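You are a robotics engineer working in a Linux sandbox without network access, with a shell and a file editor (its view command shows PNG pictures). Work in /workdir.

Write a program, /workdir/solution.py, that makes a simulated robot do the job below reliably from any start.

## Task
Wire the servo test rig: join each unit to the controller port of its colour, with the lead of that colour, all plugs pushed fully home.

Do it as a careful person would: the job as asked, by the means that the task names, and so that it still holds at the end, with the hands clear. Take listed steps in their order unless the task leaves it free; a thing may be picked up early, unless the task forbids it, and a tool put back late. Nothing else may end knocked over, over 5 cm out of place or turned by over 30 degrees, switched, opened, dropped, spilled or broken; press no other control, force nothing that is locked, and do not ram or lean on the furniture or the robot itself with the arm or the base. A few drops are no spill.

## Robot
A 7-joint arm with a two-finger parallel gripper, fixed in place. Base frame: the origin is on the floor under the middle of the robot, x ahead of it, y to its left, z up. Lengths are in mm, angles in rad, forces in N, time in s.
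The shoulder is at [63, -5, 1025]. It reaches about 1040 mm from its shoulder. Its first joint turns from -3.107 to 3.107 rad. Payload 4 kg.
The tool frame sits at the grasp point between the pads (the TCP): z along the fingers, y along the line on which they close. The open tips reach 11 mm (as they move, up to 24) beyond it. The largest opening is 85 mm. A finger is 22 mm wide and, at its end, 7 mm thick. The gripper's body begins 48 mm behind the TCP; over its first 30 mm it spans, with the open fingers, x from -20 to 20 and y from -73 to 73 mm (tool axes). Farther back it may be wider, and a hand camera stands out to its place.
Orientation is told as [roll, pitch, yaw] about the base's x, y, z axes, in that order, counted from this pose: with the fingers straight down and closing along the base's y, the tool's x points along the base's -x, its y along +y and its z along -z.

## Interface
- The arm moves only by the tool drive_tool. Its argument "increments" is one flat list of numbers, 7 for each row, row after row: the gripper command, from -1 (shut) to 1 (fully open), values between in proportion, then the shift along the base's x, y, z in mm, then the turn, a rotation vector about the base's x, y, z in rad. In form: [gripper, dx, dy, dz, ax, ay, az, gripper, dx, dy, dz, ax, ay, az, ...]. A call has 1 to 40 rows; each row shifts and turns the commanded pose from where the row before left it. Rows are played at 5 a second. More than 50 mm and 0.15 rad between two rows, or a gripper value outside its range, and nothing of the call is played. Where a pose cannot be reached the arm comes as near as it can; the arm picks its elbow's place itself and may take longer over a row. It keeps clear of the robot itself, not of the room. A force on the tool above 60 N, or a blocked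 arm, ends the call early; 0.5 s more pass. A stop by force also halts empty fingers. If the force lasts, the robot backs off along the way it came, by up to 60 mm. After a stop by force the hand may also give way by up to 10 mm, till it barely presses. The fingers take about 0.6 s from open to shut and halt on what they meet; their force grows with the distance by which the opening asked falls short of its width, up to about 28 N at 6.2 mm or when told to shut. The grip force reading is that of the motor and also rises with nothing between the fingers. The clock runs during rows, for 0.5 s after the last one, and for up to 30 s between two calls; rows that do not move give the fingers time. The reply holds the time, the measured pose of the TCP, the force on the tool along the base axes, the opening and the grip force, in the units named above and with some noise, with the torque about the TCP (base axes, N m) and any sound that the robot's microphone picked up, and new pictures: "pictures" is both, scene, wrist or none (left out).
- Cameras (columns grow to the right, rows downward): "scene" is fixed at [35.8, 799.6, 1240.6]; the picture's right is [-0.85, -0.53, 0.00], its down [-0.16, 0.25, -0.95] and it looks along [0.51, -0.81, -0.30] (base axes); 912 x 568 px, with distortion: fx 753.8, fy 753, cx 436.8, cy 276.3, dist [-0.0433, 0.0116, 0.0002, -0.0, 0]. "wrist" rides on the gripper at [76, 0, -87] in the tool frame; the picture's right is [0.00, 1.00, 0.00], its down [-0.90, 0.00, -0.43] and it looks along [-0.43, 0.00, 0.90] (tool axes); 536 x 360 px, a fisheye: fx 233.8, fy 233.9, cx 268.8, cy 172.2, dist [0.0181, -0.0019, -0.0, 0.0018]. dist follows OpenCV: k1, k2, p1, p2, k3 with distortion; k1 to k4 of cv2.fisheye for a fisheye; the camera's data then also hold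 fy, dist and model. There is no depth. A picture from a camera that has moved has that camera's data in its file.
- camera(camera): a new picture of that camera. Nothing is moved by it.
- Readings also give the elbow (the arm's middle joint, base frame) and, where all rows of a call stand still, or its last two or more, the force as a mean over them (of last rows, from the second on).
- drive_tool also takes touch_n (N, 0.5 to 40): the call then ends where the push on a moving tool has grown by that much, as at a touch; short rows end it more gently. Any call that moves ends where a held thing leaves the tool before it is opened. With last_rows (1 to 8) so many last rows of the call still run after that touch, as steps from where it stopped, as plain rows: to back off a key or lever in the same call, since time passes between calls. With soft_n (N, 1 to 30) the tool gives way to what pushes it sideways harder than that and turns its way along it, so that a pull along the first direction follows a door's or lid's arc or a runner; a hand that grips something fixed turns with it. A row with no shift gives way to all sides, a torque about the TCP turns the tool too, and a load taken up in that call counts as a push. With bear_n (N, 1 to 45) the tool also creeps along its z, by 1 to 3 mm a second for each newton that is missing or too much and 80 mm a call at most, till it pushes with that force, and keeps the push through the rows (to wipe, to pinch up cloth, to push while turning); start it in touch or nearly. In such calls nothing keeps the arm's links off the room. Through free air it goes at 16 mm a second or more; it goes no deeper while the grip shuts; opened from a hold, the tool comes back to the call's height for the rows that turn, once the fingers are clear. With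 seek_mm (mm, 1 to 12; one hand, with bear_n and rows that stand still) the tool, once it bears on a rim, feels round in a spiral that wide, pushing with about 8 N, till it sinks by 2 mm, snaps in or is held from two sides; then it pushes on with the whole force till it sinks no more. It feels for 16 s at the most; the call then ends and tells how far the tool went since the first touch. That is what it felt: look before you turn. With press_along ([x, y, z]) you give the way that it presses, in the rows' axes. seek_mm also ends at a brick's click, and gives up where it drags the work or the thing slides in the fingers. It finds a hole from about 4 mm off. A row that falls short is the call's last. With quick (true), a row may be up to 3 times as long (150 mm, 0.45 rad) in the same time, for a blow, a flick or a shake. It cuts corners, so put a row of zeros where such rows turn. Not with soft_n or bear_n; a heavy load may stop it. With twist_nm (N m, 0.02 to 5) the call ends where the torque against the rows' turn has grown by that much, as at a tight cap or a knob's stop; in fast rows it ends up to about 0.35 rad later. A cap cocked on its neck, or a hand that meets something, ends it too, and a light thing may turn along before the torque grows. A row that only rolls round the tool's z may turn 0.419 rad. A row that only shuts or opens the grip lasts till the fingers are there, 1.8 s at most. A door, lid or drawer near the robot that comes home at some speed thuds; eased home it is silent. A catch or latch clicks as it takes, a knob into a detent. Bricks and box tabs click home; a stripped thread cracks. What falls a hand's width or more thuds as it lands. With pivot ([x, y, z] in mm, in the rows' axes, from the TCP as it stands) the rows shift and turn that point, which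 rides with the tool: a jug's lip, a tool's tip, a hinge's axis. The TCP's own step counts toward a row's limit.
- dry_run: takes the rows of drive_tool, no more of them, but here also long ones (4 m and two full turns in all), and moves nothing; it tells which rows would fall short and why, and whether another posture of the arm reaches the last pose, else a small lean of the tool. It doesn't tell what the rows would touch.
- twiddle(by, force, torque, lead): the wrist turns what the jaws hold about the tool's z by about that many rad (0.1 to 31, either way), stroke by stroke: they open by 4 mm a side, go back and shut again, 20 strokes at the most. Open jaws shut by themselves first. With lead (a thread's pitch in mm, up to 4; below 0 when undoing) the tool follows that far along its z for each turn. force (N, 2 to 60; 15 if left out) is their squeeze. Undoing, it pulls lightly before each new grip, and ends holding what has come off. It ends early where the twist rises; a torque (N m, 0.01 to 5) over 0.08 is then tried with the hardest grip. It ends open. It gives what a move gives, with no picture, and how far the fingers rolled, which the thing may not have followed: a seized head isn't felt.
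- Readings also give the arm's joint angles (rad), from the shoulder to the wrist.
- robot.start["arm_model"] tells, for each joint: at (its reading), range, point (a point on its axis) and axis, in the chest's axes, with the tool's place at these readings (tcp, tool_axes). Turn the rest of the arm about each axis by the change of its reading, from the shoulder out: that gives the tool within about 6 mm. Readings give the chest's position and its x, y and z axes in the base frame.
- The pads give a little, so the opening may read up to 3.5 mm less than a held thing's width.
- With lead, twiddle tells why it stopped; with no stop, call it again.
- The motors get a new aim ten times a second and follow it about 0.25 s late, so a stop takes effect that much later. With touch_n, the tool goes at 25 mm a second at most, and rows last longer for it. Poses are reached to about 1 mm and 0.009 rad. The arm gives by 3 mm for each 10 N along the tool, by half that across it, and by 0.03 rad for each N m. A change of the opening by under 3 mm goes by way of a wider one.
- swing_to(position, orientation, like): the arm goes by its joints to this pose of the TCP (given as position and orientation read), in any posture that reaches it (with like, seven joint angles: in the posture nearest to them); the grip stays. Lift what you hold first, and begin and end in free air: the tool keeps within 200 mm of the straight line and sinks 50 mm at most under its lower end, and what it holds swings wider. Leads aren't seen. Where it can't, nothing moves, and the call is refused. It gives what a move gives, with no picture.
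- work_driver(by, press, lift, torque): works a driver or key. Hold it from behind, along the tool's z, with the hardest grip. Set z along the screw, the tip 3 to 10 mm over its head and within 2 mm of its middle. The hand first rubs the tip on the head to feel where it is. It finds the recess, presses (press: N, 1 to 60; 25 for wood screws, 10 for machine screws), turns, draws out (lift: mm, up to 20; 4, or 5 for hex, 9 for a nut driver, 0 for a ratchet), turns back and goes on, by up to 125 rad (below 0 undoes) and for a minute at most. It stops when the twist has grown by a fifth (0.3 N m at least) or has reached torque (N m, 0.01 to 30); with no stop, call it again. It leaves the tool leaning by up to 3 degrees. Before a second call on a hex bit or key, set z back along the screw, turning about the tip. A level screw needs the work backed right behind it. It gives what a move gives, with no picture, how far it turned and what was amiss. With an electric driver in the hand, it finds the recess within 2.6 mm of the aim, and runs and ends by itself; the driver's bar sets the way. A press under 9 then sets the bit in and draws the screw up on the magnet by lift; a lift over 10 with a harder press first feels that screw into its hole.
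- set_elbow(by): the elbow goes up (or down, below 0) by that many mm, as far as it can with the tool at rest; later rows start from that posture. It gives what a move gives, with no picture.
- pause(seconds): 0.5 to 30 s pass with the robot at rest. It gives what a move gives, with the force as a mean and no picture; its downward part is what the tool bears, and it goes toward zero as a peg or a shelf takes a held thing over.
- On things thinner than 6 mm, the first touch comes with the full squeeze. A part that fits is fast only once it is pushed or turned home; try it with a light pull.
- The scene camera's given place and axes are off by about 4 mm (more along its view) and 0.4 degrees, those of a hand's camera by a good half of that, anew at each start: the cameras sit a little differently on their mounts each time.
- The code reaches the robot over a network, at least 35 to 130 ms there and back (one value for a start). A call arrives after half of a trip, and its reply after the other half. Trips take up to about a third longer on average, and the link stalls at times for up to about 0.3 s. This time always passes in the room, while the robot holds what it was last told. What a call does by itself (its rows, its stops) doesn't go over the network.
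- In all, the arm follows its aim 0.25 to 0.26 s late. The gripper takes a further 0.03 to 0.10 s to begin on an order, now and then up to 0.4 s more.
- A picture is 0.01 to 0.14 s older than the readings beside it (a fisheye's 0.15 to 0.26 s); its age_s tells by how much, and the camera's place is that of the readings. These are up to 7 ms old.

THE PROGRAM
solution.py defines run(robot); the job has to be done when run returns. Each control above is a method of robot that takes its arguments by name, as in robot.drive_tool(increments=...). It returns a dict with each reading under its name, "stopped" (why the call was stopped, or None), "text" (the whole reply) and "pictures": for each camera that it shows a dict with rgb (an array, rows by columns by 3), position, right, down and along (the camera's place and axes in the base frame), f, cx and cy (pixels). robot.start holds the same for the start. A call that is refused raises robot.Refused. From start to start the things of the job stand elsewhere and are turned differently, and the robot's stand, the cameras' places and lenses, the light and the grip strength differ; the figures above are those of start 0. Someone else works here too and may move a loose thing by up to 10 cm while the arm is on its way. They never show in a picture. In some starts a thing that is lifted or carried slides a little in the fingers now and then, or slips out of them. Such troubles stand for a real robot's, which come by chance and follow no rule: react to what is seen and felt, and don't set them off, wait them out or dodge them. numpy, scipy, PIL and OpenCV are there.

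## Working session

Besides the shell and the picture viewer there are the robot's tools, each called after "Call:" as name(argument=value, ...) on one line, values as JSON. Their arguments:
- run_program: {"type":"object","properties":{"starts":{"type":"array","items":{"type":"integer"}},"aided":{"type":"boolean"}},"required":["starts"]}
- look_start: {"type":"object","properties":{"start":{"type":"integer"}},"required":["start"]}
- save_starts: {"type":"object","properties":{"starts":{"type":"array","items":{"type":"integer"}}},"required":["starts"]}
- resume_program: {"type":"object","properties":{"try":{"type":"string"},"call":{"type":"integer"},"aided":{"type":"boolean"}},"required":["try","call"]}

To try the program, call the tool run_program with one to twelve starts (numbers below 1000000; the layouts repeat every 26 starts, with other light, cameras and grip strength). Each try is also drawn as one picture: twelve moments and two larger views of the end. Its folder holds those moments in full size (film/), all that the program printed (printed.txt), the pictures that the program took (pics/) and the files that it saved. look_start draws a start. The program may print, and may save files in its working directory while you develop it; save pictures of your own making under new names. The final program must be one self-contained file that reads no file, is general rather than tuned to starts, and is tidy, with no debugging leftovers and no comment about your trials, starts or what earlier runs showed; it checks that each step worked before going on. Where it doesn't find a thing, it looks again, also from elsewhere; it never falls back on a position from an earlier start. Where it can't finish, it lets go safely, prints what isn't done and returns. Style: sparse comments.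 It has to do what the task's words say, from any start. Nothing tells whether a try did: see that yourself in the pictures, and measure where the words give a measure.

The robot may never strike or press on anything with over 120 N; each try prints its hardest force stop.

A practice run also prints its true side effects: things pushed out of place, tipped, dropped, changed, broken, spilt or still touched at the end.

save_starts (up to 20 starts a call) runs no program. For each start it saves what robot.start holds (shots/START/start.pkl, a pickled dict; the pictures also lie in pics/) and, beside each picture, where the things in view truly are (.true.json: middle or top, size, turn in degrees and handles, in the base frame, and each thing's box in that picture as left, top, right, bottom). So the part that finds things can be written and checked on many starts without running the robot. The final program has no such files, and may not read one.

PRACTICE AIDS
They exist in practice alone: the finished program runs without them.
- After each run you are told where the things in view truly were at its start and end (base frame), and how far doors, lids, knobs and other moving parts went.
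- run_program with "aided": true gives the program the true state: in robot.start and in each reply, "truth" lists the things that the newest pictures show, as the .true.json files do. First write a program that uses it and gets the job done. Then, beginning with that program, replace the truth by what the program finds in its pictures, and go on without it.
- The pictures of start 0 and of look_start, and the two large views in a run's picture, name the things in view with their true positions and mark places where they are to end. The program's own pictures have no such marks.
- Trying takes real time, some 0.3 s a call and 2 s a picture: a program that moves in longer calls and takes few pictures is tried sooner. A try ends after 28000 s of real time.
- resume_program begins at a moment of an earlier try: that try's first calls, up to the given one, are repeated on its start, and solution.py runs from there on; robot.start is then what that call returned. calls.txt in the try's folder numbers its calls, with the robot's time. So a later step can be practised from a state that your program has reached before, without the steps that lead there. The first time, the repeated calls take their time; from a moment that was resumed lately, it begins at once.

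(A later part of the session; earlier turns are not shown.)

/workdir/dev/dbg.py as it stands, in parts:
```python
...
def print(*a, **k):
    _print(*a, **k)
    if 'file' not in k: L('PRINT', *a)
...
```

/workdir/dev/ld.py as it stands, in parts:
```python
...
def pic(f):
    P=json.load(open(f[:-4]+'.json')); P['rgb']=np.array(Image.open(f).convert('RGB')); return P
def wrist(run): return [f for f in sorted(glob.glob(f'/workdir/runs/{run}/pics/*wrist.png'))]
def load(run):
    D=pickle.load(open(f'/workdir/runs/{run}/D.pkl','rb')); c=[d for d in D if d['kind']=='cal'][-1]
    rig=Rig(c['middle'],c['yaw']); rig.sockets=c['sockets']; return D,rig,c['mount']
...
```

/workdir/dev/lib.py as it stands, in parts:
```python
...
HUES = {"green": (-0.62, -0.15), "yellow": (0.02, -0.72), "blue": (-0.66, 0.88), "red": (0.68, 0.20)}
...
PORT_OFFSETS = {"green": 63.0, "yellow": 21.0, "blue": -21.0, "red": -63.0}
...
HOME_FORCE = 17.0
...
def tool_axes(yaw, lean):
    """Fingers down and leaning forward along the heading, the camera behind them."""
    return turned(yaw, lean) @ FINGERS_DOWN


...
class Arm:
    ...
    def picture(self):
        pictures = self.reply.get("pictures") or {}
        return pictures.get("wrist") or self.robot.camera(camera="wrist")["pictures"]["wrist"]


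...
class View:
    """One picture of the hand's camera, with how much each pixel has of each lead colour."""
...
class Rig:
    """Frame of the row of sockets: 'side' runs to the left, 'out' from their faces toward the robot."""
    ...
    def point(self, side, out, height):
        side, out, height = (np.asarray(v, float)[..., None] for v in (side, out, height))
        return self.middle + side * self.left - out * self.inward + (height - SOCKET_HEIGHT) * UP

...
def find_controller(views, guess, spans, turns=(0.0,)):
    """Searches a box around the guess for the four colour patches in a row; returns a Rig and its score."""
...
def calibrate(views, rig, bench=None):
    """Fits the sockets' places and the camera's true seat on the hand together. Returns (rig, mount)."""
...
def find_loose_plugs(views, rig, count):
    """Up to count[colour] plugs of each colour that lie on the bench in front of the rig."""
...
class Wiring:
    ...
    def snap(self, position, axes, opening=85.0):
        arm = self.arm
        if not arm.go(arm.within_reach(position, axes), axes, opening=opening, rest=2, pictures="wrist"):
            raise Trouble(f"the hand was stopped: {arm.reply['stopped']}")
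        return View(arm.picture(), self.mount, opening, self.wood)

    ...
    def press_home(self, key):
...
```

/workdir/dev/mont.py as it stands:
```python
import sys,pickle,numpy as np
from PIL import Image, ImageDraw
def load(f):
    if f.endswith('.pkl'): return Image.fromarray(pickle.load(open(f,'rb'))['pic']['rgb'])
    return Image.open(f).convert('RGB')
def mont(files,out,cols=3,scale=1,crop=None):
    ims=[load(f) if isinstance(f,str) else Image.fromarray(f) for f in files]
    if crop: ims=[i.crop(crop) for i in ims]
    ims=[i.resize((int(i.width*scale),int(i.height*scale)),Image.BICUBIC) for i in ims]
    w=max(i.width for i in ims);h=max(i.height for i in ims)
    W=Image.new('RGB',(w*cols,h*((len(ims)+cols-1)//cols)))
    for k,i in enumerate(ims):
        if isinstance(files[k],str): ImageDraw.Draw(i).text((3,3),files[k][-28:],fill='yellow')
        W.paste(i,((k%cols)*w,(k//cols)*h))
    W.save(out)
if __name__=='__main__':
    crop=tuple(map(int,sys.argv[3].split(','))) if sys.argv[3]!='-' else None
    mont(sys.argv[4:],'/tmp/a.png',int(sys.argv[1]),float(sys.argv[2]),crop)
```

View /tmp/a.png

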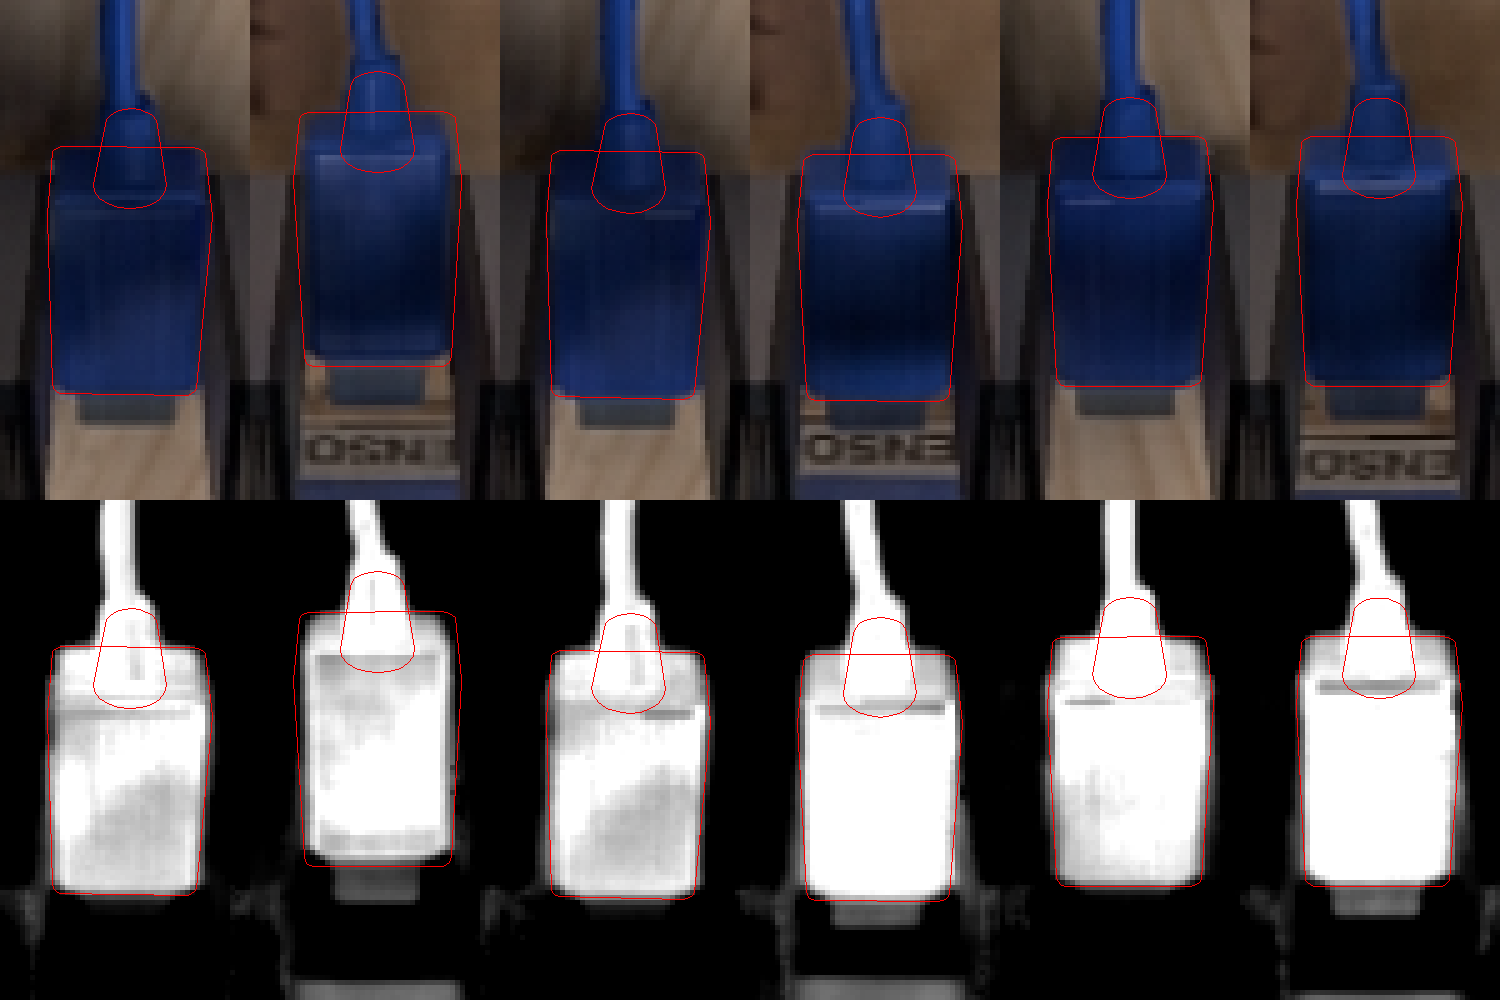

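```bash
cd /workdir/dev; ls ../shots/3 ../shots/3/pics | head -20; cat > t7.py <<'E'
import sys
from ld import *
from multiprocessing import Pool
def truth(k):
    T={}
    for s in [k]+[n for n in range(200001,200101) if n%26==k]:
        for f in glob.glob(f'/workdir/shots/{s}/**/*.true.json',recursive=True):
            t=json.load(open(f)); t=t['things'] if isinstance(t,dict) else t
            for x in t:
                if 'plug' in x['name']: T[x['name'][:3],round(x['centre'][1]/20)]=x['centre']
    return T
def job(run):
    run=run.split('/')[-1]; fs=wrist(run)[1:]; P=[pic(f) for f in fs[:30]]; m=np.zeros(6)
    ov=[View(p,m) for p in P[:2]]; rig,_=find_controller(ov, Rig([660, 40, 880], 0.0), (220, 160, 45)); wood=ov[0].wood
    V=[View(p,m,85.,wood) for p in P[2:9]]; rig,_=find_controller(V[2:5], rig, (24, 24, 15), np.arange(-2, 3) * 0.06)
    rig,m=calibrate(V,rig); rig,m=calibrate(V,rig,850.)
    ok=lambda p: abs(p['right'][0])<0.05 and p['position'][2]>1015
    i=next(i for i in range(9,25) if all(ok(p) for p in P[i:i+5]) and abs(P[i]['position'][1]-P[i+4]['position'][1])>450)
    loose=find_loose_plugs([View(p,m,85.,wood) for p in P[i:i+5]],rig,dict.fromkeys(HUES,2))
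    T=truth(int(run[-6:])%26)
    d=[min(np.linalg.norm((np.array(c)-p.middle)[:2]) for (n,_),c in T.items() if n==p.colour[:3]) for p in loose]
    print(run[-6:],len(loose),round(max(d)),end=' | ',flush=True)
with Pool(2) as p: p.map(job,sorted(glob.glob('../runs/02[456]_*')),1)
E
time OMP_NUM_THREADS=1 python3 t7.py
```

```text
../shots/3:
pics
start.pkl

../shots/3/pics:
000_scene.json
000_scene.png
000_scene.true.json
000_wrist.json
000_wrist.png
000_wrist.true.json
400011 8 3 | 400010 8 3 | 400012 8 5 | 400013 8 3 | 400014 8 4 | 400015 8 3 | 400016 8 3 | 400017 8 3 | 400018 8 3 | 400019 8 4 | 400020 8 3 | 400021 8 3 | 400022 8 3 | 400023 8 3 | 400024 8 3 | 400025 8 3 | 400026 8 2 | 400027 8 6 | 400028 8 3 | 400029 8 4 | 400030 8 2 | 400031 8 6 | 400032 8 4 | 400033 8 3 | 400034 8 3 | 400035 8 3 | 400042 8 4 | 400050 8 4 | 400051 8 4 | 400058 8 4 | 400059 8 3 | 400076 8 3 | 400084 8 4 | 400110 8 3 | 400136 8 3 | 400162 8 4 | 
real	3m39.391s
user	6m14.392s
sys	0m10.351s
```

```bash
cd /workdir/dev; tail -2 ../runs/026_start400035/calls.txt; cat > deep.py <<'E'


def run(robot):
    global HOME_FORCE
    from PIL import Image
    w = Wiring(robot); arm = w.arm
    w.rig = Rig([663, -60, 880], 0.0); w.wood = View(w.arm.picture(), w.mount).wood
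    w.rig.sockets = {(c, "port"): w.rig.point(o, 0, 30) for c, o in PORT_OFFSETS.items()}
    for c, o in dict(green=240, yellow=148, blue=-148, red=-240).items(): w.rig.sockets[c, "unit"] = w.rig.point(o, 0, 30)
    def truth(c):
        t = robot.camera(camera="wrist")["truth"]; t = t["things"] if isinstance(t, dict) else t
        return [x["centre"] for x in t if x["name"].startswith(c + " plug")]
    push = w.push
    def logged(limit, bias, *a):
        for f in (10, 17, 25, 34):
            push(f, bias); print("  force", round(float(bias[0] - arm.force[0])), "hand x", round(arm.position[0], 1), truth(key[0]))
    w.push = logged
    for key in (("green", "unit"), ("blue", "unit"), ("red", "unit")):
        w.gaps[key] = 0.0; w.press_home(key); print(key, truth(key[0]))
    v = w.snap(w.rig.point(-148, -50, 100) , tool_axes(0.0, 0.1)); Image.fromarray(v.rgb).save("close.png")
E
cat lib.py deep.py > ../solution.py
```

```text
228 470.7 s drive_tool
229 471.9 s drive_tool
```

Call:
resume_program(try="026_start400035", call=229, aided=true)

```text
start 400035: the program crashed; ended at 503 s after 26 calls; force stops 0; side effects: none; picture: runs/029_start400035/film.png
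truly, at the start (base frame, mm): green lead middle [598.0, 164.0, 853.0]; green plug middle [616.0, 312.0, 856.0], turned -7.0 degrees; green plug middle [579.0, 16.0, 856.0], turned -7.0 degrees; yellow lead middle [540.0, 64.0, 853.0]; yellow plug middle [543.0, 213.0, 856.0], turned -1.0 degrees; yellow plug middle [538.0, -85.0, 856.0], turned -1.0 degrees; blue lead middle [578.0, -322.0, 853.0]; blue plug middle [541.0, -180.0, 856.0], turned 15.0 degrees; blue plug middle [615.0, -464.0, 856.0], turned 15.0 degrees; red lead middle [646.0, -295.0, 853.0]; red plug middle [636.0, -149.0, 856.0], turned 4.0 degrees; red plug middle [658.0, -441.0, 856.0], turned 4.0 degrees
truly, at the end (base frame, mm): green lead middle [584.0, 89.0, 870.0]; green plug middle [652.0, 180.0, 880.0], turned -90.0 degrees; green plug middle [652.0, 3.0, 880.0], turned 90.0 degrees; yellow lead middle [575.0, 19.0, 870.0]; yellow plug middle [652.0, 88.0, 880.0], turned -90.0 degrees; yellow plug middle [652.0, -39.0, 880.0], turned 90.0 degrees; blue lead middle [575.0, -140.0, 867.0]; blue plug middle [649.0, -81.0, 880.0], turned -90.0 degrees; blue plug middle [649.0, -208.0, 879.0], turned 90.0 degrees; red lead middle [586.0, -209.0, 866.0]; red plug middle [650.0, -123.0, 880.0], turned -90.0 degrees; red plug middle [650.0, -300.0, 880.0], turned 90.0 degrees; wire cutters middle [853.0, 152.0, 855.0], turned -21.0 degrees; wire cutters handle middle [852.0, 184.0, 856.0], turned to -0.0 degrees (shut 0.0, open 22.0); camera tripod middle [1005.0, 161.0, 1115.0], turned -39.0 degrees
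truly, parts that move: wire cutters handle turns from 0 (shut) to 22 (open) degrees: -0 at the start, -0 to -0 on the way, -0 at the end
  force 12 hand x 643.1 [[652.0, 180.0, 880.0], [652.0, 3.0, 880.0]]
  force 17 hand x 643.2 [[652.0, 180.0, 880.0], [652.0, 3.0, 880.0]]
  force 24 hand x 643.8 [[652.0, 180.0, 880.0], [652.0, 3.0, 880.0]]
Traceback (most recent call last):
  File "solution.py", line 1133, in run
    w.gaps[key] = 0.0; w.press_home(key); print(key, truth(key[0]))
                       ~~~~~~~~~~~~^^^^^
  File "solution.py", line 1049, in press_home
    self.push(HOME_FORCE, bias)
    ~~~~~~~~~^^^^^^^^^^^^^^^^^^
  File "solution.py", line 1130, in logged
    push(f, bias); print("  force", round(float(bias[0] - arm.force[0])), "hand x", round(arm.position[0], 1), truth(key[0]))
    ~~~~^^^^^^^^^
  File "solution.py", line 962, in push
    raise Trouble(f"the push was stopped: {arm.reply['stopped']}")
<run_path>.Trouble: the push was stopped: stopped in row 4: the arm was blocked; the commanded pose is now the measured one
```

```bash
cd /workdir/dev; cp final_v2.py ../solution.py; cmp ../solution.py ../runs/026_start400035/solution.py && echo restored
```

```text
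restored
```

```bash
cd /workdir/dev; sed -i 's/(10, 17, 25, 34)/(10, 17, 25)/; s/(("green", "unit"), ("blue", "unit"), ("red", "unit"))/(("red", "unit"), ("blue", "unit"))/; s/w.rig.point(-148, -50, 100) , tool_axes(0.0, 0.1)/w.rig.point(-148, 45, 75), tool_axes(0.0, 0.0)/' deep.py; cat lib.py deep.py > ../solution.py
```

```text
(no output)
```

Call:
resume_program(try="026_start400035", call=229, aided=true)

```text
start 400035: the program ran to its end; ended at 513 s after 36 calls; force stops 0; side effects: none; picture: runs/030_start400035/film.png
truly, at the start (base frame, mm): green lead middle [598.0, 164.0, 853.0]; green plug middle [616.0, 312.0, 856.0], turned -7.0 degrees; green plug middle [579.0, 16.0, 856.0], turned -7.0 degrees; yellow lead middle [540.0, 64.0, 853.0]; yellow plug middle [543.0, 213.0, 856.0], turned -1.0 degrees; yellow plug middle [538.0, -85.0, 856.0], turned -1.0 degrees; blue lead middle [578.0, -322.0, 853.0]; blue plug middle [541.0, -180.0, 856.0], turned 15.0 degrees; blue plug middle [615.0, -464.0, 856.0], turned 15.0 degrees; red lead middle [646.0, -295.0, 853.0]; red plug middle [636.0, -149.0, 856.0], turned 4.0 degrees; red plug middle [658.0, -441.0, 856.0], turned 4.0 degrees
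truly, at the end (base frame, mm): green lead middle [584.0, 89.0, 870.0]; green plug middle [652.0, 180.0, 880.0], turned -90.0 degrees; green plug middle [652.0, 3.0, 880.0], turned 90.0 degrees; yellow lead middle [575.0, 19.0, 870.0]; yellow plug middle [652.0, 88.0, 880.0], turned -90.0 degrees; yellow plug middle [652.0, -39.0, 880.0], turned 90.0 degrees; blue lead middle [575.0, -140.0, 867.0]; blue plug middle [649.0, -81.0, 880.0], turned -90.0 degrees; blue plug middle [649.0, -208.0, 879.0], turned 90.0 degrees; red lead middle [586.0, -209.0, 866.0]; red plug middle [650.0, -123.0, 880.0], turned -90.0 degrees; red plug middle [650.0, -300.0, 880.0], turned 90.0 degrees; plywood sheet middle [963.0, -194.0, 851.0], turned -74.0 degrees; wire cutters middle [853.0, 152.0, 855.0], turned -21.0 degrees
truly, parts that move: wire cutters handle turns from 0 (shut) to 22 (open) degrees: -0 at the start, -0 to -0 on the way, -0 at the end
  force 10 hand x 643.5 [[650.0, -123.0, 880.0], [650.0, -300.0, 880.0]]
  force 19 hand x 643.6 [[650.0, -123.0, 880.0], [650.0, -300.0, 880.0]]
  force 27 hand x 643.9 [[650.0, -123.0, 880.0], [650.0, -300.0, 880.0]]
('red', 'unit') [[650.0, -123.0, 880.0], [650.0, -300.0, 880.0]]
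  force 10 hand x 644.1 [[649.0, -81.0, 880.0], [649.0, -208.0, 879.0]]
  force 17 hand x 644.4 [[649.0, -81.0, 880.0], [649.0, -208.0, 879.0]]
  force 26 hand x 644.8 [[649.0, -81.0, 880.0], [650.0, -208.0, 880.0]]
('blue', 'unit') [[649.0, -81.0, 880.0], [649.0, -208.0, 879.0]]
```

```bash
cd /workdir/dev; cp final_v2.py ../solution.py; cmp ../solution.py ../runs/026_start400035/solution.py && echo restored; python3 - <<'E'
from ld import *
fs=wrist('026_start400035')
ims=[np.array(Image.open(f).convert('RGB'))[110:260,120:420] for f in fs[-5:] if json.load(open(f[:-4]+'.json'))['position'][0]<560 or True]
mont([ims[0],ims[2],ims[4],np.array(Image.open('/workdir/runs/030_start400035/close.png'))[110:260,120:420]],'/tmp/a.png',2,2.5)
E
```

```text
restored
```

View /tmp/a.png

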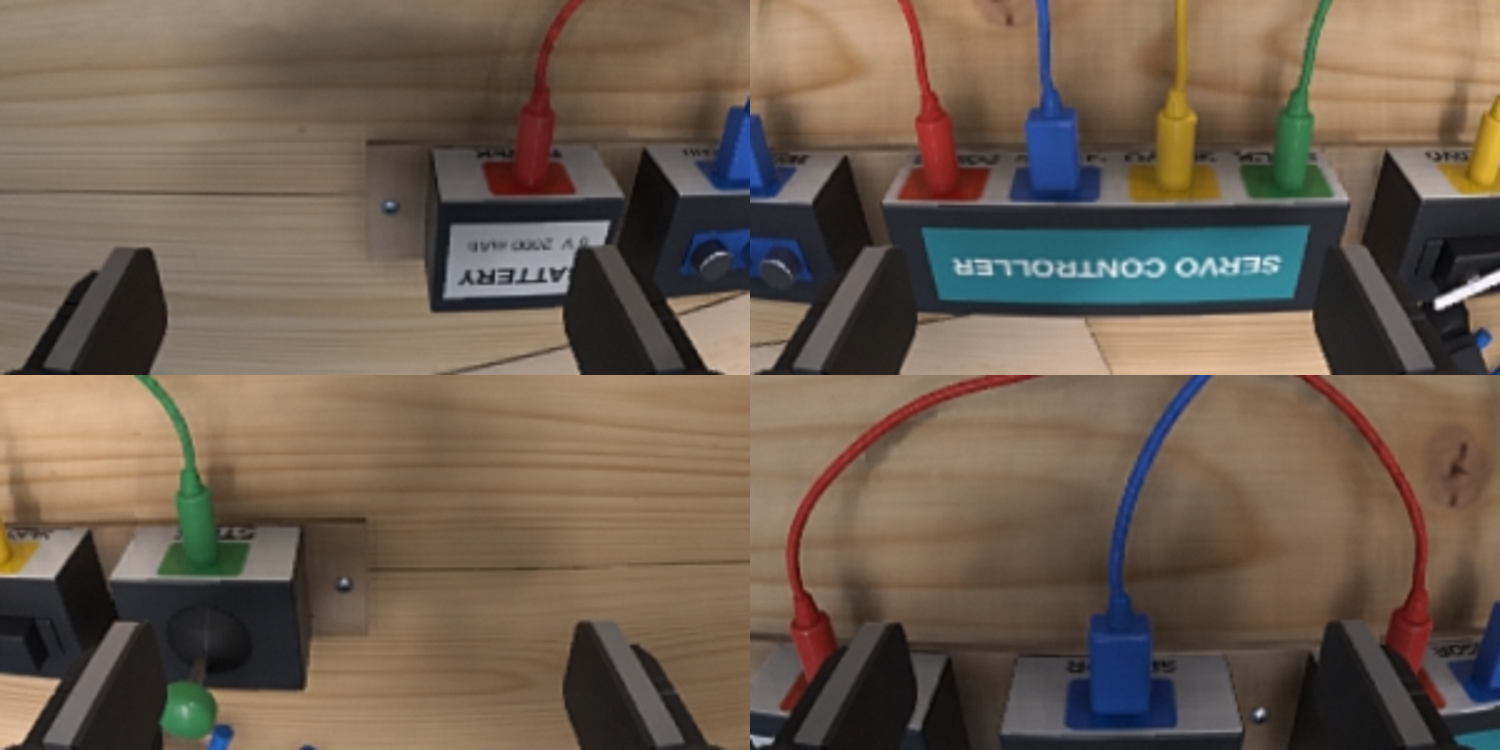

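```bash
cd /workdir; cmp solution.py runs/026_start400042/solution.py && cmp solution.py runs/025_start400022/solution.py && echo "same as tested"; grep -nE 'truth|open\(|pickle|\.load|imread|imwrite|TODO|debug' solution.py; grep -n '#' solution.py | cut -c1-140; grep -n 'print(' solution.py; python3 -m py_compile solution.py && echo compiles
```

```text
same as tested
15:# Colours as (log R/G, log B/G), counted from the wood's so that the light's cast drops out.
19:# Sizes of the parts, in mm.
82:    # Wrist turned over: joint 7 then has its free range around "camera toward the robot".
203:    # Where a shut and an open finger stand in the picture, in focal lengths from its middle.
237:        # A colour can be judged where neither a finger nor another lead is in the way.
587:    nudge: float = 0.0  # how far the fingers may come down on other cords
622:    # With something over its front, the plug is drawn back along the bench before it is lifted.
626:    # Each way: offset along the plug, play of the fingers, roll, lean and height of the tips over the bench.
647:            # Tips that stay higher than a cord is thick only press it down; it must not get between them.
788:    # Poses of the hand for pictures: side, out and height in the rig's frame, yaw and lean.
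836:                print(trouble)
1023:        print(f"moving the {plug.colour} plug into the open")
1101:                print(trouble)
1110:        print("All four leads are plugged in.")
1112:        print(f"Stopped: {trouble}. Not plugged home: {', '.join(' '.join(key) for key in wiring.undone())}.")
compiles
```

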